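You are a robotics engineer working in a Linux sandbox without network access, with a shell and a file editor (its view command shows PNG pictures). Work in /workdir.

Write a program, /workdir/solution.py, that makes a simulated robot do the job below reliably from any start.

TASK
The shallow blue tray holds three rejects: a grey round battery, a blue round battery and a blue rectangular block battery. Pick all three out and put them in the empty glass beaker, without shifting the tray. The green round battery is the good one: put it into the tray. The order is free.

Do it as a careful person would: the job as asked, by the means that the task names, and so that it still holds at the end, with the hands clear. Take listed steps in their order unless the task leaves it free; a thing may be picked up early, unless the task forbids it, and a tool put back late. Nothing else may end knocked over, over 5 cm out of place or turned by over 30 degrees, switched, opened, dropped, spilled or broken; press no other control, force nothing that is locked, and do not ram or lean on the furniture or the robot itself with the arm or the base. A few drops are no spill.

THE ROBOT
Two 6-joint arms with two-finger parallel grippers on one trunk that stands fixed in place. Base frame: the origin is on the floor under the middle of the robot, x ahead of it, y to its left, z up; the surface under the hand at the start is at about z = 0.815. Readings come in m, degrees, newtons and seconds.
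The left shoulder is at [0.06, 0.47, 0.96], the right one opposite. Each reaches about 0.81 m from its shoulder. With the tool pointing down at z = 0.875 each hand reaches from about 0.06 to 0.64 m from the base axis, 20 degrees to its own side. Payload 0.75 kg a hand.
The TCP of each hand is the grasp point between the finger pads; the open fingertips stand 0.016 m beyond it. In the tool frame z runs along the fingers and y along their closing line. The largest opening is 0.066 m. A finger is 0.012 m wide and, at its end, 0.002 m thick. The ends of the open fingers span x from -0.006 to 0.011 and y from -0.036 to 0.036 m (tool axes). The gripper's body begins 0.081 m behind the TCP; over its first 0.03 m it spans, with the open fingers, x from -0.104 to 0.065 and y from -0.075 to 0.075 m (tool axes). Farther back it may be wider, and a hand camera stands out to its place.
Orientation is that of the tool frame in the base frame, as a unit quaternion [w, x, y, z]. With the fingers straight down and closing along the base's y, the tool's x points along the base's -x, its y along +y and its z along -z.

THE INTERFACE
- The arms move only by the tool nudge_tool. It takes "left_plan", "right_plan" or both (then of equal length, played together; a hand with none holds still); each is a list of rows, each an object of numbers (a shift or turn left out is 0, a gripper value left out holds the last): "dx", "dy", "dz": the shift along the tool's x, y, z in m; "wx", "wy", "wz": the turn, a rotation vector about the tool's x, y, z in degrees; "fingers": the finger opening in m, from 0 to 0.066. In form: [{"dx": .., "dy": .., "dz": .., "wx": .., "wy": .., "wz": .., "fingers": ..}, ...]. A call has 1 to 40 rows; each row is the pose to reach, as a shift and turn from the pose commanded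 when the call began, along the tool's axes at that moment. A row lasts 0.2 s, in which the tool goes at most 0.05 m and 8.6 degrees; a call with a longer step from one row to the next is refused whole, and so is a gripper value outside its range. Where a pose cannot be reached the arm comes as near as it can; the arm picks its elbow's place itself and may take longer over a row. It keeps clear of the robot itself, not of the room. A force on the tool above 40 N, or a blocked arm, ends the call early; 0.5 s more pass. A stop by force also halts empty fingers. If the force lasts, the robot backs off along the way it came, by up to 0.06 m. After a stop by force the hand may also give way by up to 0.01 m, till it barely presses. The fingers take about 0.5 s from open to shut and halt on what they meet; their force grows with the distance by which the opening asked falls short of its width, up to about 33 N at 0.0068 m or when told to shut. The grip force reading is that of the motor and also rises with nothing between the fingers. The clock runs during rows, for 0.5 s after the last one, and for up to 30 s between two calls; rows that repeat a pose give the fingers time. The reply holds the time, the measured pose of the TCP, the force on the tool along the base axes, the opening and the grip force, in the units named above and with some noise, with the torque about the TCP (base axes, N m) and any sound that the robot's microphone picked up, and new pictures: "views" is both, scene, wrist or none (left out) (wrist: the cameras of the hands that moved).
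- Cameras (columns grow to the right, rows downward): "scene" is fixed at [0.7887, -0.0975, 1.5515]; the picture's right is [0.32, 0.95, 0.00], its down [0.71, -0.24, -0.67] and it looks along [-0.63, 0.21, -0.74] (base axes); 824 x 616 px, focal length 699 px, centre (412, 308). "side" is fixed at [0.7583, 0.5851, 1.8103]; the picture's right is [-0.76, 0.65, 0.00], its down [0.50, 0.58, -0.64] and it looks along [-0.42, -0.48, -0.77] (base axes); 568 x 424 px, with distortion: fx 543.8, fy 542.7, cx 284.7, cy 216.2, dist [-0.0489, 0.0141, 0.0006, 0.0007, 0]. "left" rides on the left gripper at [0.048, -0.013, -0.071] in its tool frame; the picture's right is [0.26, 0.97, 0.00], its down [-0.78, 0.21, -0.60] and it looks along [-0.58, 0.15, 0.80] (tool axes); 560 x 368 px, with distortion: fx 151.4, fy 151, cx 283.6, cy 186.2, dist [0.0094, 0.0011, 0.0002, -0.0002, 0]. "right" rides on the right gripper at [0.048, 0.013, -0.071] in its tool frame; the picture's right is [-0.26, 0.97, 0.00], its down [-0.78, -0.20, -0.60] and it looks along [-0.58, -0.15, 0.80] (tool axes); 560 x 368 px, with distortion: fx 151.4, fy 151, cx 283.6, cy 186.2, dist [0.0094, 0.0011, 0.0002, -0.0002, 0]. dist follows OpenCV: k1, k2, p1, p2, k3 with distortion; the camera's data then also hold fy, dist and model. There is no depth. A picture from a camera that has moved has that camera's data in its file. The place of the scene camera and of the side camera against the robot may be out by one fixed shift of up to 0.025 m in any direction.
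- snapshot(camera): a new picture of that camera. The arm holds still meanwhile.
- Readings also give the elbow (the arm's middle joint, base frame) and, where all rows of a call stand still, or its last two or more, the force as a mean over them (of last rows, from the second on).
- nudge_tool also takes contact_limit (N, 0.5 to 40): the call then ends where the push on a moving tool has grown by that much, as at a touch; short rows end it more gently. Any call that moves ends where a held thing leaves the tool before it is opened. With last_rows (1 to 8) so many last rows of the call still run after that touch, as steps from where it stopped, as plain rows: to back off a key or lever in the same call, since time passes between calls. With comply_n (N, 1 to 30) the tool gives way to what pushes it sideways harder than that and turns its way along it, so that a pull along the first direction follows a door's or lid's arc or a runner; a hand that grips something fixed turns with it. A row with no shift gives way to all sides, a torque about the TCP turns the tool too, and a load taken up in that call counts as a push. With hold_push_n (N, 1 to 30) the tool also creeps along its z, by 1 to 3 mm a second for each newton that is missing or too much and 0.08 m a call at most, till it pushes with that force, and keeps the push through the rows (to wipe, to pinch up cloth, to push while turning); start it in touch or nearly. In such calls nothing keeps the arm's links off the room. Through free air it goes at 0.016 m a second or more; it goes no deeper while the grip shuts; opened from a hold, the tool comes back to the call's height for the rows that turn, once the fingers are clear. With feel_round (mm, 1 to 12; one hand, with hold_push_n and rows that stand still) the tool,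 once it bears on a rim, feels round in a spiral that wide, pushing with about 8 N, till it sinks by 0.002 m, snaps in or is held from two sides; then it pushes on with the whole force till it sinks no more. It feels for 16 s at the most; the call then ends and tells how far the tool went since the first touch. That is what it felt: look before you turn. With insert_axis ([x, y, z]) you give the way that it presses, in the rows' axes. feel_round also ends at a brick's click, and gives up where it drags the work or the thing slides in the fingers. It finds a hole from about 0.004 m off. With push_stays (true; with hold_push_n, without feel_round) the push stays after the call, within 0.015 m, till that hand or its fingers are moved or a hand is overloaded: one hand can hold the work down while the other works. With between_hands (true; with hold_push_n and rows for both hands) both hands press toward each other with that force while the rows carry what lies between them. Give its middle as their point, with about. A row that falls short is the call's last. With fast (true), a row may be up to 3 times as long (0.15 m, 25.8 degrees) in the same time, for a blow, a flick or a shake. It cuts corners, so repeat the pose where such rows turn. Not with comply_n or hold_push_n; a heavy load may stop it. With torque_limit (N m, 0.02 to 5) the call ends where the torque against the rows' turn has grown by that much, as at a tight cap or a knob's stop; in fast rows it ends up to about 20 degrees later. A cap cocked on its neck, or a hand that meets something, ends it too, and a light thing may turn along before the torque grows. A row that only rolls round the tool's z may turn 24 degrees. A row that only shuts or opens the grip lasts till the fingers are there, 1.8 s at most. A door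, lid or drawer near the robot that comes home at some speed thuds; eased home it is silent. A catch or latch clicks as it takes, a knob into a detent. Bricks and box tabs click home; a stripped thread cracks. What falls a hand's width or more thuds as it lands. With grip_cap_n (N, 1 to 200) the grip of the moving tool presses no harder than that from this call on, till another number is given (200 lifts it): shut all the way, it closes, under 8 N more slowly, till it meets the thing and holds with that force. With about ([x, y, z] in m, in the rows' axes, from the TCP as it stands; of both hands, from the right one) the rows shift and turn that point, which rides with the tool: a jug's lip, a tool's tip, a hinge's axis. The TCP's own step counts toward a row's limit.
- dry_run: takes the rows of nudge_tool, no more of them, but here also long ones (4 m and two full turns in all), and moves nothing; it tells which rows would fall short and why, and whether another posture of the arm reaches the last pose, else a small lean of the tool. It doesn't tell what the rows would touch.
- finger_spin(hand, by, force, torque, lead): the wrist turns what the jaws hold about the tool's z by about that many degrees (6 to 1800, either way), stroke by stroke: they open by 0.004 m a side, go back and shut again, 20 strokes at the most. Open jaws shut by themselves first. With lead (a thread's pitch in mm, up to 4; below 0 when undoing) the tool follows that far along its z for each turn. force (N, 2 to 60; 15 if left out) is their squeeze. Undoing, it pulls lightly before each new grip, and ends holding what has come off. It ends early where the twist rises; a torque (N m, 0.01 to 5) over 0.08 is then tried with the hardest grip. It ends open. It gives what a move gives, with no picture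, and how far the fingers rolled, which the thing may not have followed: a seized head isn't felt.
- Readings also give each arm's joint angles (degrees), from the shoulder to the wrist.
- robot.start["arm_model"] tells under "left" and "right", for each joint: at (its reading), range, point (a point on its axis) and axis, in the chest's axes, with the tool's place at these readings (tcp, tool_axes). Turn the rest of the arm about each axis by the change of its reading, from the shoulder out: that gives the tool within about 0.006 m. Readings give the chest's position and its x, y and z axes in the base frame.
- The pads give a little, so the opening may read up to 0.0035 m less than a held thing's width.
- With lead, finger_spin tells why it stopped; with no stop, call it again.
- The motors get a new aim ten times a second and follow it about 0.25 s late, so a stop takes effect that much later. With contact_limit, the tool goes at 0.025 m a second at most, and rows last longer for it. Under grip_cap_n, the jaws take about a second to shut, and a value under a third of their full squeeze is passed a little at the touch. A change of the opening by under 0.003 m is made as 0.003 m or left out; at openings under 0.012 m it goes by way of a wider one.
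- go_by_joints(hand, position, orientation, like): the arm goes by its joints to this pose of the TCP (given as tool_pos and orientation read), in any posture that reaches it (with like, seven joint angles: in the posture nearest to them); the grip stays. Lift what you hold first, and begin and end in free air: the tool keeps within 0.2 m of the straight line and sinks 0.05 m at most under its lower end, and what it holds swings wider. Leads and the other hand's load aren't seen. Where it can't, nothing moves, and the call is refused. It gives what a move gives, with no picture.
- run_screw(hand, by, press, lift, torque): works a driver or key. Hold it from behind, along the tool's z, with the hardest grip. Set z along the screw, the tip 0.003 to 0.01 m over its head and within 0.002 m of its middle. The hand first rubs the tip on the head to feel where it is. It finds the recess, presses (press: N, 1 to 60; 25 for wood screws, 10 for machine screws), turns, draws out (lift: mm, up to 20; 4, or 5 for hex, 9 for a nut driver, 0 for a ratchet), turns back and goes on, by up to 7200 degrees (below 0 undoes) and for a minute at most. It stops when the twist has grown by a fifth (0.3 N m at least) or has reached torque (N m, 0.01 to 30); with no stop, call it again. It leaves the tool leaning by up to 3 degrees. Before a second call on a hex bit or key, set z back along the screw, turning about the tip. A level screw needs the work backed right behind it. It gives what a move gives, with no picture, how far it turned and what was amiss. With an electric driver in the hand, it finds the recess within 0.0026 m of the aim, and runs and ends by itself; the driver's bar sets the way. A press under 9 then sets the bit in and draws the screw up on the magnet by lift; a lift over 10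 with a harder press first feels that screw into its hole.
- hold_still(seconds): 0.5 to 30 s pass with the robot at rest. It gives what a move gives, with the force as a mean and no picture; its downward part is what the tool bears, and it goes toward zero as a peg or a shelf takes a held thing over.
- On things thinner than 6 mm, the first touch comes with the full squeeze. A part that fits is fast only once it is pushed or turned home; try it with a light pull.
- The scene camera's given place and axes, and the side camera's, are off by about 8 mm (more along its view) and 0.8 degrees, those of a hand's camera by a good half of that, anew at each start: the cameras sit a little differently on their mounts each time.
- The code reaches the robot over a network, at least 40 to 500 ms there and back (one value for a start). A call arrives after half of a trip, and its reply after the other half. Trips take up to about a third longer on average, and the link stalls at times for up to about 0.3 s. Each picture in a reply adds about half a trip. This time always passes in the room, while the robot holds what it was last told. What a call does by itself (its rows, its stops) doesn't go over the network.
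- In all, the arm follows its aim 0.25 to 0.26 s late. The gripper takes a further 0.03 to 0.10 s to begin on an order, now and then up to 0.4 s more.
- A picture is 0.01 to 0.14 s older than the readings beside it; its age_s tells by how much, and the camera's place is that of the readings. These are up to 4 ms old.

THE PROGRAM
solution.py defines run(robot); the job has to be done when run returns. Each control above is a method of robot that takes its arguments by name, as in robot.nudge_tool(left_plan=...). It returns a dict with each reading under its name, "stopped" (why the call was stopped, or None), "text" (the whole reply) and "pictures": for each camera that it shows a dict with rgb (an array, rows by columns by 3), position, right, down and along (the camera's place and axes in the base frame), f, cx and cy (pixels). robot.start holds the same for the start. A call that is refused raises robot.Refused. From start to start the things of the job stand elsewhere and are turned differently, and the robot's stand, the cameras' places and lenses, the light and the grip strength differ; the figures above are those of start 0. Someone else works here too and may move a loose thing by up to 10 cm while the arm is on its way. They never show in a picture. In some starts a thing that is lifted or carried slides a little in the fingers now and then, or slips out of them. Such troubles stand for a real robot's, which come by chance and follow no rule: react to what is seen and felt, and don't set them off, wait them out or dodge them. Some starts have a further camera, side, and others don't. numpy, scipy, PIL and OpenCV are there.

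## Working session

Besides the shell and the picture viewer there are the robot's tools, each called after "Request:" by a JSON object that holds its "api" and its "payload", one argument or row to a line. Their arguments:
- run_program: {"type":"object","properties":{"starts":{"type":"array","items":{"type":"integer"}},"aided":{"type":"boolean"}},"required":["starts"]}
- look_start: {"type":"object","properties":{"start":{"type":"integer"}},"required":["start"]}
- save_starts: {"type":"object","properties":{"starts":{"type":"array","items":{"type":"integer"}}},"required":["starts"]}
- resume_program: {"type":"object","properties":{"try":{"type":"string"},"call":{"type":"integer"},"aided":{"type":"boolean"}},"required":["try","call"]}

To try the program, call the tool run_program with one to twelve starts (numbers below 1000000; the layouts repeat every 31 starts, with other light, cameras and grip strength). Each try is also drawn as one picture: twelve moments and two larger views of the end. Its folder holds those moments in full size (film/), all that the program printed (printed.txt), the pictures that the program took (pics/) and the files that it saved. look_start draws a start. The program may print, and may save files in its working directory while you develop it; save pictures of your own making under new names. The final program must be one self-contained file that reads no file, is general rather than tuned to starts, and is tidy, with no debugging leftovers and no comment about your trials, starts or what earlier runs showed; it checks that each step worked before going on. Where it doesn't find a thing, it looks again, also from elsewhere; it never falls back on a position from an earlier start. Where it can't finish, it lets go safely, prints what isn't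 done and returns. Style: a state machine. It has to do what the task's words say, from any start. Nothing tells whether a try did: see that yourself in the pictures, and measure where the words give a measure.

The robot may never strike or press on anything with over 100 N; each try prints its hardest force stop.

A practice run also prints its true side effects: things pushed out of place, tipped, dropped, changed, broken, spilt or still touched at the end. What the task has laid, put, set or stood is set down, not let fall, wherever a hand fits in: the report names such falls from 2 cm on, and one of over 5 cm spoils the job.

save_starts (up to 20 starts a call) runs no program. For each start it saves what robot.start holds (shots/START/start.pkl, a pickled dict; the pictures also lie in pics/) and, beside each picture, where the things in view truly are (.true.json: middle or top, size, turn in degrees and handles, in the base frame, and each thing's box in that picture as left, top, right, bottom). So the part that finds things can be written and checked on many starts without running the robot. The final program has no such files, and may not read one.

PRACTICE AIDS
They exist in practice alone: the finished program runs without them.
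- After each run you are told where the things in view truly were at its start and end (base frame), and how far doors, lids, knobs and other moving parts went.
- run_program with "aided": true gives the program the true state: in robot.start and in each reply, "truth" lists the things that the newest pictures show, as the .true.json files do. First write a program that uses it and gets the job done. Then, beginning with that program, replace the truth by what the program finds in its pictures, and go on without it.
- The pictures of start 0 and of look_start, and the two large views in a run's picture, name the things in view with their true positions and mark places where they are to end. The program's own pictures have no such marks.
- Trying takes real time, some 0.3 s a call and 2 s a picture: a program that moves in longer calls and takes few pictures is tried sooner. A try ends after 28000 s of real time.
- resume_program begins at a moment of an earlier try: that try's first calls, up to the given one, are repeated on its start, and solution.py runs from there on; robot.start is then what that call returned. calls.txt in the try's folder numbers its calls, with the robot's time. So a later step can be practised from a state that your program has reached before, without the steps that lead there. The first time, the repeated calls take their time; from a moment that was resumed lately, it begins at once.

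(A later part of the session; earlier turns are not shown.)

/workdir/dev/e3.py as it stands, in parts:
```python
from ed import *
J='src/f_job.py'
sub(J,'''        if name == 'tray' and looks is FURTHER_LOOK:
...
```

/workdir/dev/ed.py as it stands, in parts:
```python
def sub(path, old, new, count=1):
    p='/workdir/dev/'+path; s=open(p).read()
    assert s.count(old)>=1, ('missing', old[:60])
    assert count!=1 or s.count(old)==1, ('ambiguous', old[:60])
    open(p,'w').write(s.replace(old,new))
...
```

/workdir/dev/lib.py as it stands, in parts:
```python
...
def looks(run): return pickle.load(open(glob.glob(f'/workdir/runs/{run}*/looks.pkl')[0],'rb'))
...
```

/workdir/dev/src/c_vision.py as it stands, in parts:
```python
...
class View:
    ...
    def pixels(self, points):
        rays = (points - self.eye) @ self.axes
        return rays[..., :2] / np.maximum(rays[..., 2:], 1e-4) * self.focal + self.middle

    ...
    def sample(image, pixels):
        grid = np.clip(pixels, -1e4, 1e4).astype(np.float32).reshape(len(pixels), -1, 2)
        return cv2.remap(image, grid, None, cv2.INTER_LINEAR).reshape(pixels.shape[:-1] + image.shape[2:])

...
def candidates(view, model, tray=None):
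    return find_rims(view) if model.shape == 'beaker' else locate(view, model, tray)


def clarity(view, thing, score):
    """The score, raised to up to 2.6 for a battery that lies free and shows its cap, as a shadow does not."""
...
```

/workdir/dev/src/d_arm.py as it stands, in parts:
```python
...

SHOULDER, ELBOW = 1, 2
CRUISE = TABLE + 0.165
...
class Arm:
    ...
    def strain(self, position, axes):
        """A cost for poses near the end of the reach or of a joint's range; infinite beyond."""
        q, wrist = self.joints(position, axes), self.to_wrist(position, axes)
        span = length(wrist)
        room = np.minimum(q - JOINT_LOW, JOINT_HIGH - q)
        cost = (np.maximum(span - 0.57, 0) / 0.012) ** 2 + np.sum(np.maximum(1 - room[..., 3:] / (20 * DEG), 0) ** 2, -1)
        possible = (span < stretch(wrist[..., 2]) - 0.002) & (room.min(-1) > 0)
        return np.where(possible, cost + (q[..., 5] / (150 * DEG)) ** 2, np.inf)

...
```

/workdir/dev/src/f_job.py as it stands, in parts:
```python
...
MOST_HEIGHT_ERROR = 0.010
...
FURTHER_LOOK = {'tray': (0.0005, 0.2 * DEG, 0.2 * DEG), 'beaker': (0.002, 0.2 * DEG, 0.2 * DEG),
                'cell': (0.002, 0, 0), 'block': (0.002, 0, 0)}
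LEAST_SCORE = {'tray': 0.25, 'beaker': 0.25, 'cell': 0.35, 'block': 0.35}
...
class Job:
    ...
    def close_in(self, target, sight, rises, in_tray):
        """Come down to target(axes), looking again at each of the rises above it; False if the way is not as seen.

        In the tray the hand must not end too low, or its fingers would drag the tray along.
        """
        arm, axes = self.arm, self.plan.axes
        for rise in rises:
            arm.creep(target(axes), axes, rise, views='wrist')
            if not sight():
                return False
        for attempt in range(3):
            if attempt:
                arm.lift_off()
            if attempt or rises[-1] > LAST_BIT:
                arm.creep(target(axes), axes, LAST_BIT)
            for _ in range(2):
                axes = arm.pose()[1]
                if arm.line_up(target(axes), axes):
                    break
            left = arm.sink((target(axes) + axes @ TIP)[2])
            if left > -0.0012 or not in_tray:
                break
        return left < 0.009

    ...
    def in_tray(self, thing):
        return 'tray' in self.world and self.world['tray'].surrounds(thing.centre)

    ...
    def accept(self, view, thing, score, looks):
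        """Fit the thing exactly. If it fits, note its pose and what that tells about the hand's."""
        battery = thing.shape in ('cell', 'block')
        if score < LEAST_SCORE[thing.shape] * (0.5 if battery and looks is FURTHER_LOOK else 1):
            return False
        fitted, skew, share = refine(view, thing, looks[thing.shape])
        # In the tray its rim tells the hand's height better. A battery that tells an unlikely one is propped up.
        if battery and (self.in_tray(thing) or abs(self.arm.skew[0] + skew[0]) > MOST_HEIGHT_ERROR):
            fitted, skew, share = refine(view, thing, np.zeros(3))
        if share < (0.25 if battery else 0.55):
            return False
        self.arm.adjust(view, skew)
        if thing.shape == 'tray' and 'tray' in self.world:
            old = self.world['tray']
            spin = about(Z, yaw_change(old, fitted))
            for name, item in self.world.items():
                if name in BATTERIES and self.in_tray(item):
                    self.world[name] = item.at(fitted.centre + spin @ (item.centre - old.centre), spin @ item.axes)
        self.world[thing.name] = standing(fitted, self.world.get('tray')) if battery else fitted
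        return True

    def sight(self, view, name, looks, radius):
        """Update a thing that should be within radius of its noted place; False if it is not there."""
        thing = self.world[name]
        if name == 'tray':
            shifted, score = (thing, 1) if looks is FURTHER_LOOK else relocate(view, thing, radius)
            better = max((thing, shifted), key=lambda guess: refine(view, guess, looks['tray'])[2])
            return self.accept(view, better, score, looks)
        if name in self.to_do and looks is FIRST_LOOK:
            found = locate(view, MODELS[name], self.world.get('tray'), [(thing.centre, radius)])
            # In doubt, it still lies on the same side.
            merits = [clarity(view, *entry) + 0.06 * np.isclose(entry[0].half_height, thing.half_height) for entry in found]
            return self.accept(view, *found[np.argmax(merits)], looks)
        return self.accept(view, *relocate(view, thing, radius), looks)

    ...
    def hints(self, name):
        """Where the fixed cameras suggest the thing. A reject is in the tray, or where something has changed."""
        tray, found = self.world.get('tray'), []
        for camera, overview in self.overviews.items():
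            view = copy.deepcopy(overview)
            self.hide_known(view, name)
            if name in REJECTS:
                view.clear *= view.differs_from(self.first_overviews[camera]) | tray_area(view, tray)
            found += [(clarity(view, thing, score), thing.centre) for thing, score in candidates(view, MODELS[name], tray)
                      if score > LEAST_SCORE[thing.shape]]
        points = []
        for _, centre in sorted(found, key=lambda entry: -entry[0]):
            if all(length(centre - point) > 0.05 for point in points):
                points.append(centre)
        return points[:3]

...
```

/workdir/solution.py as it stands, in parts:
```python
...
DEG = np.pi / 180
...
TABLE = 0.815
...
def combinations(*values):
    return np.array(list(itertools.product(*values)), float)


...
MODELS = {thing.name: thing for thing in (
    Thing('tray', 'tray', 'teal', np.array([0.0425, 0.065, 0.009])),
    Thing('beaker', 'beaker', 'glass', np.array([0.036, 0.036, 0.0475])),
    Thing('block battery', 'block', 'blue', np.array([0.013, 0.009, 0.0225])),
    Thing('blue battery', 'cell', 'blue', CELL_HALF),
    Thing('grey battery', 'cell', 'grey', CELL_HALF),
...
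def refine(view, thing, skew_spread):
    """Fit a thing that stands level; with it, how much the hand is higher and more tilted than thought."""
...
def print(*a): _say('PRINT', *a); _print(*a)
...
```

```bash
cd /workdir; cat dev/src/e_plan.py; cat dev/tail.py; cat dev/rep.py
```

```text
# ---------------------------------------------------------------- choosing poses

BODY = (((-0.039, -0.075, -0.112), (0.030, 0.075, -0.076)),
        ((0.030, -0.026, -0.100), (0.066, 0.026, -0.072)),
        ((-0.105, -0.027, -0.145), (-0.039, 0.027, -0.100)),
        ((-0.030, -0.030, -0.230), (0.030, 0.030, -0.112)))
TRAY_CLEARANCE = 0.0032
DEEPEST_PINCH = 0.020


@dataclass
class Plan:
    arm: Arm
    position: np.ndarray
    axes: np.ndarray
    opening: float
    cost: float


def tool_axes(heading, pitch, roll):
    """Tool down and closing across the heading, its tip swung along the heading, then rolled about it."""
    return about(Z, heading) @ about(X, roll) @ about(Y, -pitch) @ DOWN


def box_skin(low, high):
    ticks = [np.linspace(a, b, int((b - a) / 0.02) + 2) for a, b in zip(low, high)]
    points = combinations(*ticks)
    return points[(np.isclose(points, low) | np.isclose(points, high)).any(1)]


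BODY_POINTS = np.vstack([box_skin(*box) for box in BODY])


def finger_points(opening):
    heights = 0.016 - np.array([0, 3, 6, 10, 14, 18, 22, 27, 33, 40, 48, 57, 66, 82]) / 1000
    table = np.array(FINGER)[::-1]
    sections = np.array([np.interp(heights, table[:, 0], column) for column in table.T]).T
    return np.vstack([finger_corners(opening, side, sections) for side in (-1, 1)])


def tip_corners(opening):
    return np.vstack([finger_corners(opening, side, FINGER[:1]) for side in (-1, 1)])


def lowest(points, axes):
    """How high above the TCP the lowest of these points of the tool is."""
    return (axes[..., 2, :] @ points.T).min(-1)


def crowding(gap, wanted):
    """A cost for a gap narrower than wanted; infinite where hardly any is left."""
    return np.where(gap < 0.25 * wanted, np.inf, 10 * np.maximum(1 - gap / wanted, 0) ** 2)


def best_plan(arm, positions, axes, costs, opening, things, spot, held=None, slack=0):
    """The cheapest pose at the spot that the arm can come down to without touching the things.

    With some slack, the fingertips may brush past the low ones.
    """
    costs = costs + arm.strain(positions, axes)
    order = np.argsort(costs)[:np.isfinite(costs).sum()]
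    slim = finger_points(opening)
    if held is not None:
        slim = np.vstack([slim, held.world(held.corners())])
    points = np.vstack([slim, BODY_POINTS])
    best = None
    for first in range(0, len(order), 32):
        batch = order[first:first + 32]
        if best is not None and costs[batch[0]] >= best.cost:
            break
        turned = points @ axes[batch].transpose(0, 2, 1)
        cloud = np.stack([arm.within_reach(positions[batch] + rise * Z, axes[batch])[:, None] + turned
                          for rise in (0, 0.04, 0.08)], 1)
        total = costs[batch] + crowding(cloud[:, 0, len(slim):, 2].min(1) - TABLE, 0.05)
        for thing in things:
            within = thing.surrounds(spot)
            if thing.shape == 'beaker' and not within:
                total += crowding(thing.distance(cloud, within).min((1, 2)), 0.025)
            elif length(thing.centre - positions[batch[0]]) < 0.2:
                wanted = 0.009 if within and held is not None else 0.004
                total += crowding(thing.distance(cloud[:, 0], within).min(1) + slack, wanted + slack)
        k = total.argmin()
        if total[k] < (np.inf if best is None else best.cost):
            best = Plan(arm, positions[batch[k]], axes[batch[k]], opening, total[k])
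    return best


def pinches(battery, widest):
    """Headings along which the battery can be pinched, each with its width."""
    across = [(axis, half) for axis, half in zip(battery.axes.T, battery.half) if abs(axis[2]) < 0.5 and 2 * half < widest]
    return [(np.arctan2(-side * axis[0], side * axis[1]), 2 * half) for axis, half in across for side in (1, -1)]


def grasp_position(battery, axes, opening):
    """Where the TCP goes so that the pads meet the battery's middle, or its upper part if it is tall."""
    low = max(battery.bottom + TRAY_CLEARANCE * battery.on_tray_floor, battery.top - DEEPEST_PINCH)
    height = low - lowest(tip_corners(opening - 0.007), axes)
    tip = axes @ TIP
    back = (max(battery.centre[2], low + 0.008 * (battery.shape == 'block')) - height - tip[..., 2]) / axes[..., 2, 2]
    position = battery.centre - tip - axes[..., 2] * back[..., None]
    position[..., 2] = height
    return position


def centred_grasp(arm, battery, axes, costs, opening, things):
    """The best grasp with one of these tool axes that leaves room all round."""
    return best_plan(arm, grasp_position(battery, axes, opening), axes, costs, opening, things, battery.centre)


def shifted_grasp(arm, battery, axes, costs, opening, things):
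    """The same for a battery close to something: the grasp may be off its middle or less deep, and brush past."""
    spare_depth = min(2 * battery.half_height - TRAY_CLEARANCE, DEEPEST_PINCH) - 0.009
    options = combinations([0, -3, 3], [0, -2, 2, -3.5, 3.5, -5, 5], [0, 0.5, 1] if battery.shape == 'block' else [0])
    across = unit(axes[0, :, 1] * [1, 1, 0])
    shifts = options @ np.array([0.001 * np.cross(across, Z), 0.001 * across, spare_depth * Z])
    positions = grasp_position(battery, axes, opening)[:, None] + shifts
    costs = costs[:, None] + np.sum((options / [4, 3, 1]) ** 2, 1)
    return best_plan(arm, positions.reshape(-1, 3), np.repeat(axes, len(shifts), axis=0), costs.ravel(), opening,
                     things, battery.centre, slack=0.005)


def plan_grasp(arm, battery, pitch, things):
    round_one = battery.shape == 'cell'
    options = combinations(np.arange(-15, 16, 5), np.arange(-15, 16, 7.5))
    costs = np.sum((options / ([8, 10] if round_one else [5, 7])) ** 2, 1) + (pitch / (28 * DEG)) ** 2
    roll, twist = options.T * DEG
    return cheapest(centred_grasp(arm, battery, tool_axes(heading + twist, pitch, roll), costs + 50 * width,
                                  width + (0.013 if round_one and battery.on_tray_floor else 0.020), things)
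                    for heading, width in pinches(battery, 0.03))


def plan_tight_grasp(arm, battery, pitch, things):
    """A grasp with the fingers opened only a little, if need be by the battery's ends."""
    step_between_tips = np.linspace(-0.005, 0.005, 9)
    costs = (step_between_tips / 0.0035) ** 2 + (pitch / (28 * DEG)) ** 2
    return cheapest(shifted_grasp(arm, battery, tool_axes(heading, pitch, np.arcsin(step_between_tips / width)),
                                  costs + 30 * width, width + 0.009, things)
                    for heading, width in pinches(battery, MAX_OPENING))


def cheapest(plans):
    return min(filter(None, plans), key=lambda plan: plan.cost, default=None)


def as_held(battery, position, axes):
    """The battery in the tool frame once the fingers, closing at that pose, have squared and centred it."""
    held = battery.seen_from(position, axes)
    if held.shape == 'cell' and abs(held.axes[1, 0]) < 0.5:
        along = unit(held.axes[:, 0] * [1, 0, 1])
        squared = np.array([along, Y, np.cross(along, Y)]).T
    else:
        across = held.axes[:, np.abs(held.axes[1]).argmax()]
        squared = turn(np.cross(across * np.sign(across[1]), Y)) @ held.axes
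    return held.at(held.centre * [1, 0, 1], squared)


def width_of(held):
    return 2 * np.abs(held.axes[1]) @ held.half


def plan_drop(arm, held, beaker, things):
    """A pose that holds the battery as deep in the beaker as there is room for."""
    heading, pitch, roll, depth = combinations(np.arange(0, 360, 20) * DEG, np.arange(-40, 41, 10) * DEG,
                                               np.arange(-30, 31, 10) * DEG, [0.028, 0.022, 0.016, 0.010, 0.004]).T
    axes = tool_axes(heading, pitch, roll)
    positions = np.r_[beaker.centre[:2], beaker.top] - depth[:, None] * Z - axes @ held.centre
    turned = arm.joints(positions, axes)[:, 5] - arm.q[5]
    costs = ((pitch / (35 * DEG)) ** 2 + (roll / (20 * DEG)) ** 2 + ((0.028 - depth) / 0.014) ** 2
             + (turned / (150 * DEG)) ** 2)
    return best_plan(arm, positions, axes, costs, width_of(held) + 0.006, things, beaker.centre, held)


def set_down_position(held, axes, spot):
    """Where the TCP goes so that battery and fingertips end just above the spot."""
    points = np.vstack([tip_corners(width_of(held) + 0.006), held.world(held.corners())])
    position = spot - axes @ held.centre
    position[..., 2] = spot[..., 2] + TRAY_CLEARANCE - lowest(points, axes)
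    return position


def plan_set_down(arm, held, spots, spot_costs, things):
    """A pose that lays the battery level on one of the spots."""
    by_its_sleeve = held.shape == 'cell' and abs(held.axes[1, 0]) < 0.5
    along = held.axes[:, 0 if by_its_sleeve else np.abs(held.axes[0]).argmax()]
    heading, slant, roll, index = combinations(np.arange(0, 360, 15) * DEG, np.array([-8, 0, 8]) * DEG,
                                               np.arange(-16, 17, 8) * DEG, range(len(spots))).T
    index = index.astype(int)
    axes = tool_axes(heading, np.arctan(-along[2] / along[0]) + slant, roll)
    costs = (slant / (5 * DEG)) ** 2 + (roll / (10 * DEG)) ** 2 + spot_costs[index]
    return best_plan(arm, set_down_position(held, axes, spots[index]), axes, costs, width_of(held) + 0.006,
                     things, spots[0], held)


def others(world, name):
    return [thing for thing in world.values() if thing.name != name]


def plan_delivery(arm, held, world):
    things = others(world, held.name)
    if held.name != GOOD:
        return plan_drop(arm, held, world['beaker'], things)
    tray = world['tray']
    spots = combinations([-0.008, 0, 0.008], [-0.03, -0.015, 0, 0.015, 0.03], [TRAY_FLOOR - tray.half[2]])
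    return plan_set_down(arm, held, tray.world(spots), (length(spots[:, :2]) / 0.03) ** 2, things)


def plan_move(arms, battery, world, deliver, tight):
    """The best grasp of the battery from which it can also be delivered; its cost covers both."""
    things = others(world, battery.name)
    planner, step = (plan_tight_grasp, 12) if tight else (plan_grasp, 6)
    grasps = [planner(arm, battery, pitch, things) for arm in arms for pitch in np.arange(-48, 49, step) * DEG]
    best = None
    for grasp in sorted(filter(None, grasps), key=lambda plan: plan.cost):
        if best is not None and grasp.cost >= best.cost:
            break
        delivery = deliver(grasp.arm, as_held(battery, grasp.position, grasp.axes), world)
        if delivery is not None:
            best = cheapest([best, replace(grasp, cost=grasp.cost + delivery.cost)])
    return best


def plan_look(arms, point, way):
    """A pose, at cruising height or above, that looks about that way and has the point clear of the fingers."""
    heading, pitch, roll = combinations(np.arange(-90, 91, 15) * DEG, np.arange(-20, 61, 10) * DEG,
                                        np.arange(-20, 21, 10) * DEG).T
    axes = tool_axes(heading, pitch, roll)
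    sight = axes @ unit(np.array([-0.1, 0, 1]))
    eyes = point - sight * np.maximum(0.2, (CRUISE + 0.09 - point[2]) / -sight[:, 2])[:, None]
    costs = (length(sight - way) / (20 * DEG)) ** 2 + (roll / (20 * DEG)) ** 2
    return cheapest(best_plan(arm, eyes - axes @ arm.mount[0], axes, costs + 0.3 * arm.parked, MAX_OPENING, [], point)
                    for arm in arms)




# ======== dev logging (not in the final program)
import pickle as _pk, time as _tm, traceback as _tb
_LOG, _TXT = [], []
class _Spy:
    def __init__(s, r): s._r = r; s.start = r.start; s.Refused = r.Refused; _LOG.append(('start', r.start, None)); s.t = 0
    def __getattr__(s, n):
        f = getattr(s._r, n)
        def call(**k):
            r = f(**k); s.t = r.get('t', s.t); _LOG.append((n, r, {a: b for a, b in k.items() if not a.endswith('plan')})); return r
        return call
def _say(*a): _TXT.append(f'[{len(_LOG)-1}] ' + ' '.join(map(str, a)))
def _mm(v): return np.round(np.asarray(v) * 1000, 1)
def _wrap(owner, name, after):
    f = getattr(owner, name) if not isinstance(owner, dict) else owner[name]
    def g(*a, **k):
        r = f(*a, **k); after(r, *a, **k); return r
    if isinstance(owner, dict): owner[name] = g
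    else: setattr(owner, name, g)
def _yaw(t): return round(float(np.degrees(np.arctan2(t.axes[1, 0], t.axes[0, 0]))), 1)
def _truth(name):
    for _, r, _k in _LOG[::-1]:
        t = r.get('truth')
        if t:
            t = t.get('things', t) if isinstance(t, dict) else t
            return [x for x in t if 'centre' in x and name in x['name']]
    return []
for _s in State:
    if _s is not State.DONE:
        _wrap(Job, _s.name.lower(), lambda r, j, _s=_s: _say('==', _s.name, '->', r.name, j.arm.name, j.battery, 't', round(j.robot.t), 'w', j.arm.opening,
              '' if _s.name not in ('CHOOSE', 'CARRY') or not j.plan else f'cost {j.plan.cost:.1f} lean {np.degrees(np.arccos(-j.plan.axes[2,2])):.0f} roll {np.degrees(np.arcsin(j.plan.axes[2,1])):.0f}',
              '' if _s.name not in ('GRASP', 'RELEASE', 'VERIFY') else [(x['name'][:7], x['centre']) for n in ('tray', 'beaker') for x in _truth(n)]))
_wrap(globals(), 'refine', lambda r, v, t, sp: _say('  refine', t.name, _mm(r[0].centre), _yaw(r[0]), 'moved', _mm(r[0].centre - t.centre)[:2], 'skew', np.round(r[1] * [1000, 57.3, 57.3], 1), 'share', round(r[2], 2)))
_wrap(Job, 'accept', lambda r, j, v, t, sc, l: _say('  accept', t.name, round(float(sc), 2), r, 'armskew', np.round(j.arm.skew * [1000, 57.3, 57.3], 1)))
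_wrap(globals(), 'calibrate_mount', lambda r, p, h: _say('  mount', h, _mm(r[0] - nominal_mount(h)[0]), round(r[2], 2)))
_wrap(Arm, 'creep', lambda r, a, p, ax, rise, **k: _say('  creep', rise, 'off', _mm(a.tip() - p - ax @ TIP), 'lean', round(float(np.degrees(length(turn_vector(ax.T @ a.pose()[1])))), 1), 'lag', np.round((a.aim - a.q) / DEG, 2), a.rising))
_LAST = []
_wrap(Arm, 'line_up', lambda r, a, p, ax: (_LAST.append(p + ax @ TIP), _say('  line_up', r, 'off', _mm(a.tip() - p - ax @ TIP), 'lag', np.round((a.aim - a.q) / DEG, 2), a.rising)))
_wrap(Arm, 'sink', lambda r, a, h: _say('  sink left', _mm(r), 'off', _mm(a.tip() - _LAST[-1]) if _LAST else None, 'lag', np.round(a.lag[:, 1] / DEG, 2), 'STUCK' if r > 0.0016 else ''))
_wrap(Arm, 'travel', lambda r, a, p, ax, **k: _say('  travel', a.name, _mm(p).round(), 'miss', _mm(a.pose()[0] - p), 'lag', np.round((a.aim - a.q) / DEG, 2), a.rising))
_wrap(Arm, 'lift_off', lambda r, a: _say('  lift lag', np.round((a.aim - a.q) / DEG, 2)))
_wrap(Arm, 'restate', lambda r, a, aim: _say('  restate', a.name, np.round((a.aim - a.q) / DEG, 2)))
_LOOKS = []
_wrap(Job, 'view', lambda r, j: _LOOKS.append((len(_LOG) - 1, j.arm.name, j.arm.mount, j.arm.skew.copy(), j.arm.pose(), j.arm.opening,
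      {n: (t.centre, t.axes) for n, t in j.world.items()}, None if j.arm.held is None else (j.arm.held.name, j.arm.held.centre, j.arm.held.axes))))
_print = print
def print(*a): _say('PRINT', *a); _print(*a)
_run = run
def run(robot):
    np.set_printoptions(suppress=True, linewidth=200)
    spy = _Spy(robot)
    try: _run(spy)
    except Exception: print(_tb.format_exc())
    open('trace.txt', 'w').write('\n'.join(_TXT) + '\n'); _pk.dump(_LOG, open('log.pkl', 'wb')); _pk.dump(_LOOKS, open('looks.pkl', 'wb'))
# short report of runs: python rep.py 011
import sys,glob,re,pickle,numpy as np
np.set_printoptions(suppress=True,precision=0,linewidth=200)
def tr(r):
    t=r.get('truth') or []; t=t.get('things',t) if isinstance(t,dict) else t
    return [x for x in t if 'centre' in x]
for d in sorted(sum((glob.glob(f'/workdir/runs/{a}*') for a in sys.argv[1:]),[]),key=lambda d:(d.split('_')[0],int(d.split('start')[1]))):
    try: log=pickle.load(open(d+'/log.pkl','rb'))
    except Exception as e: print(d,'no log'); continue
    T=open(d+'/trace.txt').read().split('\n')
    out=[]
    for name,short in (('battery tray','tray'),('lab beaker','beaker')):
        last=None
        for i,(n,r,k) in enumerate(log):
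            c=[np.array(x['centre'])*1000 for x in tr(r) if x['name']==name]
            if c:
                if last is not None and np.linalg.norm(c[0]-last)>(0.5 if short=='tray' else 2.5): out.append(f'{short}@{i}{c[0]-last}')
                last=c[0]
    plans=[re.sub(r'.*APPROACH (\w)\w+ (\w+).*cost ([\d.]+) lean (\d+) roll (-?\d+).*',r'\1:\2 \3/\4/\5',l) for l in T if 'CHOOSE -> APPROACH' in l]
    drops=[re.sub(r'.*cost ([\d.]+) lean (\d+) roll (-?\d+).*',r'\1/\2',l) for l in T if 'CARRY -> RELEASE' in l]
    held=[l.split('BEAK ')[1].replace(' ','/') for l in T if 'BEAK' in l and float(l.split()[2])>0.35 and int(l.split()[3])>20]
    stops=[l.split(']')[0][1:]+':'+l.split()[3] for l in T if 'STUCK' in l]
    stops+=['restate@'+l.split(']')[0][1:] for l in T[8:] if '  restate' in l]+['low@'+l.split(']')[0][1:]+':'+l.split()[3] for l in T if 'sink left' in l and float(l.split()[3])<-1.2]
    print(d.split('/')[-1],len(log),'|',', '.join(plans),'| drops',*drops)
    if out or held or stops: print('     ',*out,*(['beak']+held if held else []),*(['stops']+stops if stops else []))
    for l in T:
        if 'PRINT' in l and 'Done: the three' not in l: print('      ',l[:150].replace('PRINT ',''))
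```

```bash
cd /workdir; cat dev/src/c_vision.py
```

```text
# ---------------------------------------------------------------- seeing

class View:
    """One undistorted picture, balanced so that the table is white, with the camera's pose."""

    def __init__(self, picture, eye, axes, pivot):
        self.eye, self.axes, self.pivot = eye, axes, pivot
        self.focal = np.array([picture['f'], picture.get('fy', picture['f'])])
        self.middle = np.array([picture['cx'], picture['cy']])
        lens = np.array([[self.focal[0], 0, self.middle[0]], [0, self.focal[1], self.middle[1]], [0, 0, 1]])
        distortion = np.array(picture.get('dist', np.zeros(5)), float)
        raw = np.asarray(picture['rgb'], np.float32)
        rgb = cv2.undistort(raw, lens, distortion)
        self.clear = (cv2.undistort(np.ones_like(raw[..., 0]), lens, distortion) > 0.99).astype(np.float32)
        table = self.sample(rgb, self.pixels(combinations(np.arange(0.25, 0.7, 0.01), np.arange(-0.3, 0.3, 0.01), [TABLE])))
        table = table[table.min(1) > 40]
        if len(table) < 100:
            table = rgb.reshape(-1, 3)
        white = np.median(table[table.min(1) >= np.percentile(table.min(1), 50)], axis=0)
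        self.rgb = cv2.GaussianBlur(rgb / np.maximum(white, 1), (0, 0), 0.7)
        self.grey = self.rgb.mean(2)

    def pixels(self, points):
        rays = (points - self.eye) @ self.axes
        return rays[..., :2] / np.maximum(rays[..., 2:], 1e-4) * self.focal + self.middle

    def pixel_size(self, point):
        return (point - self.eye) @ self.axes[:, 2] / self.focal[0]

    def ground(self, pixel, z):
        ray = self.axes @ np.r_[(pixel - self.middle) / self.focal, 1]
        return self.eye + ray * (z - self.eye[2]) / min(ray[2], -1e-6)

    @staticmethod
    def sample(image, pixels):
        grid = np.clip(pixels, -1e4, 1e4).astype(np.float32).reshape(len(pixels), -1, 2)
        return cv2.remap(image, grid, None, cv2.INTER_LINEAR).reshape(pixels.shape[:-1] + image.shape[2:])

    def silhouette(self, points, margin=0):
        mask = np.zeros(self.clear.shape, np.uint8)
        hull = cv2.convexHull(np.clip(self.pixels(points), -4000, 4000).round().astype(np.int32))
        cv2.fillConvexPoly(mask, hull, 1)
        if margin:
            cv2.polylines(mask, [hull], True, 1, 2 * margin)
        return mask > 0

    def hide(self, points, margin=2):
        """Leave out of all later fits whatever lies behind the hull of these points."""
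        self.clear[self.silhouette(points, margin)] = 0

    def correct(self, skew):
        """Raise the camera by skew[0] and tilt it about the hand by skew[1:]."""
        tilt = turn([skew[1], skew[2], 0])
        self.eye = self.pivot + tilt @ (self.eye - self.pivot) + skew[0] * Z
        self.axes = tilt @ self.axes
        self.pivot = self.pivot + skew[0] * Z

    def differs_from(self, earlier):
        """Where something has come or gone since an earlier view of the same fixed camera, with a margin."""
        differs = (np.abs(self.rgb - earlier.rgb).max(2) > 0.2).astype(np.uint8)
        return cv2.dilate(cv2.morphologyEx(differs, cv2.MORPH_OPEN, np.ones((3, 3))), np.ones((9, 9))) > 0

    def shows_table(self, points):
        """For each of a group of points close together, whether it shows the plain table top."""
        colours = self.sample(self.rgb, self.pixels(points))
        level = np.median(colours, axis=(-2, -1), keepdims=True)
        return (colours.min(-1) > 0.65) & (np.abs(colours - level).max(-1) < 0.14)

    def evidence(self, colour):
        """Per pixel, from -1 to 1, how much it looks like that colour."""
        r, g, b = cv2.split(self.rgb)
        tint = (b - r) / (b + 0.05)
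        hue = (g - r + 0.012) / (np.maximum(b - r, 0) + 0.024)
        if colour == 'teal':
            return np.minimum(ramp(tint, 0.2, 0.45), np.minimum(ramp(hue, 0.2, 0.45), ramp(hue, 1.0, 0.8)))
        if colour == 'blue':
            return np.min([ramp(tint, 0.15, 0.35), ramp(hue, 0.51, 0.39), ramp(b, 0.12, 0.3)], axis=0)
        if colour == 'green':
            return ramp((g - np.maximum(r, b)) / (g + 0.05), 0.03, 0.2)
        pale = ramp(np.ptp(self.rgb, axis=2) / (self.rgb.max(2) + 0.05), 0.55, 0.3)
        unlettered = cv2.morphologyEx(self.grey, cv2.MORPH_OPEN, np.ones((3, 3)))
        return np.min([pale, ramp(unlettered - GREYS[colour], 0.1, -0.1), -self.evidence('green')], axis=0)


def edge_offsets(view, feature, pixels, normals, reach, ridge=False):
    """How far along each normal the feature drops most steeply (or has its trough), and how clearly."""
    steps = np.arange(-reach - 2, reach + 2.01, 0.5)
    lines = pixels[:, None] + normals[:, None] * steps[:, None]
    profile = view.sample(feature, lines)
    if ridge:
        response = 4 * gaussian_filter1d(profile, 2.4, axis=1, order=2)
    else:
        response = -2 * gaussian_filter1d(profile, 1.2, axis=1, order=1)
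    best = response[:, 4:-4].argmax(1) + 4
    rows = np.arange(len(best))
    before, peak, after = (response[rows, best + k] for k in (-1, 0, 1))
    fraction = np.clip(0.5 * (before - after) / np.minimum(before - 2 * peak + after, -1e-9), -1, 1)
    clear = view.sample(view.clear, lines).min(1) > 0.99
    return steps[best] + 0.5 * fraction, peak * clear, clear


def fit_outline(view, outline, move, spread, feature, faintest, reaches, ridge=False):
    """Find the parameters x for which move(points, x) lays the outline on the feature's edges.

    outline(x) gives points and normals before the move, and spread is how far each parameter is
    expected to be from zero. Returns x and the share of the visible outline that was found.
    """
    x = np.zeros(len(spread))
    for reach in reaches:
        points, outward = outline(x)
        pixels = view.pixels(move(points, x))
        tangents = view.pixels(move(points + 1e-4 * np.cross(outward, unit(points - view.eye)), x)) - pixels
        normals = unit(tangents[:, ::-1] * [1, -1])
        normals *= np.sign(np.sum(normals * (view.pixels(move(points + 1e-4 * outward, x)) - pixels), 1))[:, None]
        offsets, strength, clear = edge_offsets(view, feature, pixels, normals, reach, ridge)
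        slopes = np.stack([np.sum((view.pixels(move(points, x + 1e-3 * spread * e)) - pixels) * normals, 1) * 1e3
                           for e in np.eye(len(x))], 1)
        step = np.zeros(len(x))
        for tolerance in (reach, reach / 2, reach / 4, reach / 4):
            errors = offsets - slopes @ step
            weights = (strength > faintest) / (1 + (errors / tolerance) ** 2) ** 2
            weighted = slopes.T * weights
            step = np.linalg.solve(weighted @ slopes + np.eye(len(x)), weighted @ offsets - x / spread)
        x = x + step * spread
    return x, np.mean((strength > faintest) & (np.abs(errors) < 1.0)) / max(clear.mean(), 0.5)


def refine(view, thing, skew_spread):
    """Fit a thing that stands level; with it, how much the hand is higher and more tilted than thought."""
    def slide(points, x):
        return thing.centre + (points - thing.centre) @ about(Z, x[2]).T + [x[0], x[1], 0]

    def move(points, x):
        return view.pivot + (slide(points, x) - view.pivot - x[3] * Z) @ turn([x[4], x[5], 0])

    def outline(x):
        eye = view.eye - [x[0], x[1], 0]
        return thing.rim_edges(eye) if thing.shape == 'tray' else thing.outline(eye, 96)

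    spread = np.maximum(np.r_[0.008, 0.008, 8 * DEG * (thing.shape != 'beaker'), skew_spread], 1e-6)
    if thing.shape == 'tray':
        feature, faintest, reaches = view.rgb[..., 2] - view.rgb[..., 0], 0.012, (10, 8, 6, 4, 3, 2, 2)
    elif thing.shape == 'beaker':
        feature, faintest, reaches = np.log(view.grey + 0.05), 0.03, (6, 4, 3, 2, 2)
    elif thing.shape == 'cell' and thing.on_tray_floor and thing.colour != 'green':
        feature, faintest, reaches = np.log(view.rgb[..., 0] + 0.05), 0.05, (5, 4, 3, 2)
    else:
        feature, faintest, reaches = view.evidence(thing.colour), 0.15, (5, 4, 3, 2)
    x, share = fit_outline(view, outline, move, spread, feature, faintest, reaches, thing.shape == 'beaker')
    return thing.at(slide(thing.centre, x), about(Z, x[2]) @ thing.axes), x[3:], share


def match(view, thing, evidence, shifts):
    """For each shift of the thing, how well the evidence fills its outline and stops there (-1 to 1)."""
    points, normals = thing.outline(view.eye, 28)
    middle = points.mean(0)
    inside = np.vstack([points - 0.002 * normals, middle + 0.45 * (points[::2] - middle)])
    filled = view.sample(evidence, view.pixels(inside + shifts[:, None])).mean(1)
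    spilt = view.sample(evidence, view.pixels(points + 0.003 * normals + shifts[:, None])).mean(1)
    return 0.6 * filled - 0.4 * spilt


def search(view, poses, evidence, radius):
    """The best of the poses, each shifted by up to radius, and its score."""
    step = 0.004 if poses[0].shape == 'tray' else 0.002
    offsets = np.arange(-int(radius / step), int(radius / step) + 1) * step
    shifts = combinations(offsets, offsets, [0])
    scores = np.array([match(view, pose, evidence, shifts) for pose in poses])
    k, j = np.unravel_index(scores.argmax(), scores.shape)
    return poses[k].at(poses[k].centre + shifts[j], poses[k].axes), scores[k, j]


def blobs(view, model, evidence):
    """Spots on the table where a patch of the model's colour is large enough, with their reach."""
    count, _, stats, middles = cv2.connectedComponentsWithStats((evidence > 0).astype(np.uint8))
    found = []
    for k in range(1, count):
        spot = view.ground(middles[k], TABLE + model.half.min())
        share = stats[k, cv2.CC_STAT_AREA] * view.pixel_size(spot) ** 2 / (4 * np.sort(model.half)[1:].prod())
        if in_work_area(spot) and 0.15 < share < 8:
            found.append((abs(np.log(share)), spot * [1, 1, 0] + TABLE * Z, 0.012 + 0.01 * np.sqrt(share)))
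    return [entry[1:] for entry in sorted(found, key=lambda entry: entry[0])[:12]]


def in_work_area(point):
    return all(low < value < high for value, (low, high) in zip(point, WORK_AREA))


def find_rims(view, area=WORK_AREA):
    """Places where the beaker's dark rim may be, best first, each with a score up to 1."""
    model, step = MODELS['beaker'], 0.00125
    border = 36
    xs, ys = (np.arange(low - border * step, high + border * step, step) for low, high in area)
    plane = np.stack(np.broadcast_arrays(xs[:, None], ys, TABLE + 2 * model.half[2]), -1)
    pixels = view.pixels(plane)
    top = cv2.GaussianBlur(view.sample(np.log(view.grey + 0.05), pixels), (0, 0), 0.6)
    top[view.sample(view.clear, pixels) < 0.99] = np.nan

    def shifted(offset):
        i, j = border + np.round(offset[:2] / step).astype(int)
        return top[i:i + len(xs) - 2 * border, j:j + len(ys) - 2 * border]

    total = 0
    for radius in RIM_RADIUS * np.array([0.95, 1.0, 1.05]):
        votes = seen = 0
        for way in circle(1, 48):
            beside = np.minimum(shifted(way * (radius - 0.004)), shifted(way * (radius + 0.004)))
            vote = np.clip((beside - shifted(way * radius)) / 0.12, -0.3, 1)
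            votes, seen = votes + np.nan_to_num(vote), seen + np.isfinite(vote)
        total = np.maximum(total, votes / np.maximum(seen, 30))
    found = []
    for _ in range(4):
        i, j = np.unravel_index(total.argmax(), total.shape)
        centre = np.array([xs[i + border], ys[j + border], TABLE + model.half[2]])
        found.append((model.at(centre, np.eye(3)), float(total[i, j])))
        total[max(i - 24, 0):i + 24, max(j - 24, 0):j + 24] = -1
    return found


def nominal_mount(hand):
    """Place and axes of a hand's camera in the tool frame, as drawn."""
    side = 1 if hand == 'left' else -1
    right, along = unit(np.array([0.2565 * side, 0.9665, 0])), unit(np.array([-0.5775, 0.1533 * side, 0.802]))
    return np.array([0.048, -0.013 * side, -0.071]), np.array([right, np.cross(along, right), along]).T


def calibrate_mount(pictures, hand):
    """The camera's true place and axes in the tool frame, from pictures of the wide open fingertips."""
    eye, axes = nominal_mount(hand)
    views = [View(picture, eye, axes, eye) for picture in pictures]
    view = views[0]
    brightest = np.max([each.rgb.max(2) / np.percentile(each.grey[:150], 80) for each in views], axis=0)

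    def outline(shift):
        found = []
        for side in (-1, 1):
            corners = finger_corners(MAX_OPENING, side, FINGER[:2])
            points, normals = trace(corners[hull_order(corners, eye + shift)], eye + shift, 120)
            keep = points[:, 2] > FINGER[1][0] + 0.001
            found.append((points[keep], normals[keep]))
        return tuple(np.vstack(part) for part in zip(*found))

    points, normals = outline(np.zeros(3))
    shifts = combinations(*[np.arange(-0.0168, 0.017, 0.0012)] * 3)
    dark = cv2.GaussianBlur(ramp(brightest, 0.9, 0.5), (0, 0), 1.0)
    inner, outer = (view.sample(dark, view.pixels(points[::2] + gap * normals[::2] - shifts[:, None]))
                    for gap in (-0.001, 0.001))
    first = shifts[(inner - outer).mean(1).argmax()]

    def move(points, x):
        return eye + (points - eye - first - x[:3]) @ turn(x[3:])

    spread = np.r_[[0.004] * 3, [0.35 * DEG] * 3]
    x, share = fit_outline(view, lambda x: outline(first + x[:3]), move, spread, -brightest, 0.03, (4, 3, 2, 2))
    return eye + first + x[:3], turn(x[3:]) @ axes, share


def hide_fingers(view, position, axes, opening):
    for side in (-1, 1):
        for sections in zip(FINGER, FINGER[1:]):
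            view.hide(position + finger_corners(opening, side, sections) @ axes.T)


def surface_under(point, tray):
    return TABLE + TRAY_FLOOR * (tray is not None and tray.surrounds(point))


def cap_contrast(view, cell):
    """How much whiter the cell's cap is than the tray, or than the table on either side of it."""
    white = np.where(view.clear > 0, view.rgb.min(2), np.float32(0.7))
    lines = combinations(np.arange(-0.015, 0.016, 0.003), [0.017, 0.0195, 0.022], [0.003])[:, [1, 0, 2]]
    profile = view.sample(white, view.pixels(cell.world(lines))).reshape(-1, 3).mean(1)
    if cell.on_tray_floor:
        return profile[4:7].mean() - 0.4
    return np.max(profile[3:-3] - np.maximum(profile[:-6], profile[6:]))


def facing_its_cap(view, cell):
    """The cell with the same sleeve, turned so that its cap is at the whiter end."""
    other = cell.at(cell.world(sum(SLEEVE) * X), cell.axes @ about(Z, np.pi))
    return max((cell, other), key=lambda each: cap_contrast(view, each))


def standing(thing, tray):
    """The thing let down on the table or the tray's floor."""
    height = surface_under(thing.centre, None if thing.shape == 'tray' else tray) + thing.half_height
    return thing.at(np.r_[thing.centre[:2], height], thing.axes)


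def locate(view, model, tray=None, spots=None):
    """Poses and scores of a tray or battery, the clearest first, near the given spots or anywhere in view."""
    found = []
    for shade in model.shades():
        evidence = view.evidence(shade.colour) * view.clear
        for spot, radius in blobs(view, shade, evidence) if spots is None else spots:
            found += [pose_near(view, shade.at(spot, rest), tray, evidence, radius) for rest in model.rests()]
    return sorted(found, key=lambda entry: -clarity(view, *entry))


def pose_near(view, guess, tray, evidence, radius):
    """The best pose, and its score, of a thing that lies as guessed but may be turned any way and shifted."""
    def best_near(spot, reach):
        poses = [standing(guess.at(spot, about(Z, yaw) @ guess.axes), tray) for yaw in np.arange(0, 180, 12) * DEG]
        thing, score = search(view, poses, evidence, reach)
        return standing(thing, tray), score

    thing, score = best_near(guess.centre, radius)
    if thing.shape == 'cell':
        return facing_its_cap(view, thing), score
    if thing.shape == 'block' and score > 0.3:
        # The silhouette of so tall a thing changes from place to place.
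        thing = refine(view, best_near(thing.centre, 0.012)[0], np.zeros(3))[0]
        score = match(view, thing, evidence, np.zeros((1, 3)))[0]
    return thing, score


def candidates(view, model, tray=None):
    return find_rims(view) if model.shape == 'beaker' else locate(view, model, tray)


def clarity(view, thing, score):
    """The score, raised to up to 2.6 for a battery that lies free and shows its cap, as a shadow does not."""
    if thing.name not in BATTERIES:
        return score
    points, normals = thing.outline(view.eye, 28)
    around = np.vstack([points + gap * normals for gap in (0.012, 0.022)])
    free = 1 if thing.on_tray_floor else view.shows_table(around).mean()
    cap = cap_contrast(view, thing) if thing.shape == 'cell' else 0.2
    return (score + free + 2 * np.clip(cap, -0.1, 0.3)) * np.clip(score / 0.4, 0, 1)


def clear_batteries(view, model, tray, hints):
    """Poses and scores of a battery, the likeliest first. Less will do for a reject that lies at one of the hints."""
    steps = 0.025 * combinations([-1, 0, 1], [-1, 0, 1], [0])
    found = locate(view, model, tray)
    found += locate(view, model, tray, [(hint + step, 0.014) for hint in hints for step in steps])
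    found = [entry for entry in found if entry[1] > (0.72 if model.name == GOOD else 0.4)]
    margins = []
    for battery, score in found:
        likely = model.name in REJECTS and any(length((battery.centre - hint)[:2]) < 0.055 for hint in hints)
        margins.append(clarity(view, battery, score) - (1.25 if likely else 1.65))
    return [found[k] for k in np.argsort(margins)[::-1] if margins[k] > 0]


def relocate(view, thing, radius):
    """The thing's pose and score, if it has at most shifted by radius and turned a little."""
    if thing.shape == 'beaker':
        return find_rims(view, [(middle - radius, middle + radius) for middle in thing.centre[:2]])[0]
    poses = [thing.at(thing.centre, about(Z, yaw * DEG) @ thing.axes) for yaw in (0, -7, 7)]
    return search(view, poses, view.evidence(thing.colour) * view.clear, radius)


def tray_area(view, tray):
    """The part of the picture in which the tray and what it holds can show."""
    return view.silhouette(tray.world(np.vstack([tray.corners(), tray.corners() + 0.03 * Z])))


def read_tray(view, models, tray):
    """Poses and scores of those of the like-coloured batteries that account best for that colour in the tray.

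    Also returns the area that they account for, which counts the less the worse they fit.
    """
    best = [], 0
    for model in models:
        for battery, score in locate(view, model, tray, [(tray.centre, 0.055)]):
            if score < 0.5 or not battery.on_tray_floor:
                continue
            covered = view.silhouette(battery.outline(view.eye, 48)[0])
            filled = (view.evidence(battery.colour) * view.clear)[covered].sum()
            area = filled * (score * view.pixel_size(battery.centre)) ** 2 - 0.007 ** 2
            if battery.shape == 'cell':
                area += 0.01 ** 2 * ramp(cap_contrast(view, battery), -0.1, 0.3)
            remainder = copy.copy(view)
            remainder.clear = view.clear * ~covered
            more, more_area = read_tray(remainder, [each for each in models if each is not model], tray)
            if area + more_area > best[1]:
                best = [(battery, score), *more], area + more_area
    return best


def beaker_floor(view, beaker):
    """The colours of the beaker's floor, and of what lies on it, on a grid of 2 mm."""
    ticks = np.arange(-0.034, 0.035, 0.002)
    grid = combinations(ticks, ticks, [0.012 - beaker.half[2]])
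    return view.sample(view.rgb, view.pixels(beaker.centre + grid[length(grid[:, :2]) < 0.034]))


def has_gained(before, after):
    """Whether two sights of the beaker's floor differ by at least a third of a battery's end."""
    return np.sum(np.abs(after - before).max(1) > 0.12) > 12


def is_bare(view, spots):
    """For each spot, whether there is nothing but table top for a finger's length around it."""
    around = np.vstack([circle(radius, 16) for radius in (0.012, 0.03, 0.05)])
    return view.shows_table(spots[:, None] + around).all(1)
```

```bash
cd /workdir/dev; cp -r src src_026; cat > /tmp/e.py <<'E'
import sys; sys.path.insert(0,'/workdir/dev')
from ed import *
sub('src/e_plan.py','TRAY_CLEARANCE = 0.0032','TRAY_CLEARANCE = 0.0035')
sub('src/f_job.py','if left > -0.0012 or not in_tray:','if left > -0.001 or not in_tray:')
sub('src/f_job.py','''        fitted, skew, share = refine(view, thing, looks[thing.shape])
        # In the tray its rim tells the hand's height better. A battery that tells an unlikely one is propped up.
        if battery and (self.in_tray(thing) or abs(self.arm.skew[0] + skew[0]) > MOST_HEIGHT_ERROR):
            fitted, skew, share = refine(view, thing, np.zeros(3))
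        if share < (0.25 if battery else 0.55):
            return False
''','''        # In the tray its rim tells the hand's height better. A battery that tells an unlikely one is propped up.
        fitted, skew, share = refine(view, thing, np.zeros(3) if battery and self.in_tray(thing) else looks[thing.shape])
        if battery and abs(self.arm.skew[0] + skew[0]) > max(MOST_HEIGHT_ERROR, abs(self.arm.skew[0])):
            fitted, skew, share = refine(view, thing, np.zeros(3))
        if share < (0.25 if battery else 0.55):
            # Between the fingers a battery's edges may not show; if its colour does, the noted pose stands.
            return battery and looks is FURTHER_LOOK and score > 0.3
''')
E
python /tmp/e.py; python build.py final; awk 'length>120{print FILENAME": "FNR": "length}' src/*.py; cat > /tmp/unused.py <<'E'
import ast,re,collections
src=open('/workdir/solution.py').read()
t=ast.parse(src)
names=collections.Counter(re.findall(r'[A-Za-z_]\w*',src))
for n in ast.walk(t):
    if isinstance(n,(ast.FunctionDef,ast.ClassDef)) and names[n.name]<2: print('unused def',n.name)
    if isinstance(n,ast.Assign):
        for g in n.targets:
            for m in ast.walk(g):
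                if isinstance(m,ast.Name) and names[m.id]<2: print('unused name',m.id)
                if isinstance(m,ast.Attribute) and names[m.attr]<2: print('unused attr',m.attr)
for f in ast.walk(t):
    if isinstance(f,ast.FunctionDef):
        st={m.id for m in ast.walk(f) if isinstance(m,ast.Name) and isinstance(m.ctx,ast.Store)}|{a.arg for a in f.args.args}
        ld={m.id for m in ast.walk(f) if isinstance(m,ast.Name) and isinstance(m.ctx,ast.Load)}
        u=st-ld-{'_','self'}
        if u: print(f.name,u)
E
python /tmp/unused.py
```

```text
src/c_vision.py: 15: 124
src/d_arm.py: 103: 121
src/e_plan.py: 90: 123
src/f_job.py: 355: 121
src/f_job.py: 381: 124
src/f_job.py: 455: 122
unused name ELBOW
unused def prepare
unused def choose
unused def approach
unused def carry
unused def verify
unused def recover
unused def finish
```

```bash
cd /workdir/dev; cat > /tmp/e.py <<'E'
import sys; sys.path.insert(0,'/workdir/dev')
from ed import *
sub('src/d_arm.py','SHOULDER, ELBOW = 1, 2','SHOULDER = 1')
sub('src/c_vision.py','''        table = self.sample(rgb, self.pixels(combinations(np.arange(0.25, 0.7, 0.01), np.arange(-0.3, 0.3, 0.01), [TABLE])))
''','''        spots = combinations(np.arange(0.25, 0.7, 0.01), np.arange(-0.3, 0.3, 0.01), [TABLE])
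        table = self.sample(rgb, self.pixels(spots))
''')
sub('src/d_arm.py','''        cost = (np.maximum(span - 0.57, 0) / 0.012) ** 2 + np.sum(np.maximum(1 - room[..., 3:] / (20 * DEG), 0) ** 2, -1)
''','''        cost = (np.maximum(span - 0.57, 0) / 0.012) ** 2
        cost += np.sum(np.maximum(1 - room[..., 3:] / (20 * DEG), 0) ** 2, -1)
''')
sub('src/e_plan.py','''    across = [(axis, half) for axis, half in zip(battery.axes.T, battery.half) if abs(axis[2]) < 0.5 and 2 * half < widest]
''','''    across = [(axis, half) for axis, half in zip(battery.axes.T, battery.half)
              if abs(axis[2]) < 0.5 and 2 * half < widest]
''')
sub('src/f_job.py','''        fitted, skew, share = refine(view, thing, np.zeros(3) if battery and self.in_tray(thing) else looks[thing.shape])
''','''        spread = np.zeros(3) if battery and self.in_tray(thing) else looks[thing.shape]
        fitted, skew, share = refine(view, thing, spread)
''')
sub('src/f_job.py','''            merits = [clarity(view, *entry) + 0.06 * np.isclose(entry[0].half_height, thing.half_height) for entry in found]
''','''            merits = [clarity(view, battery, score) + 0.06 * np.isclose(battery.half_height, thing.half_height)
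                      for battery, score in found]
''')
sub('src/f_job.py','''            found += [(clarity(view, thing, score), thing.centre) for thing, score in candidates(view, MODELS[name], tray)
                      if score > LEAST_SCORE[thing.shape]]
''','''            found += [(clarity(view, thing, score), thing.centre)
                      for thing, score in candidates(view, MODELS[name], tray) if score > LEAST_SCORE[thing.shape]]
''')
E
python /tmp/e.py; grep -n ELBOW src/*.py tail*.py; python build.py final; awk 'length>120{print FILENAME": "FNR": "length}' src/*.py; python -c "
import sys; sys.path.insert(0,'/workdir'); import solution; print('ok')"; wc /workdir/solution.py; grep -n "truth\|open(\|pickle" /workdir/solution.py
```

```text
ok
 1679  9205 77901 /workdir/solution.py
```

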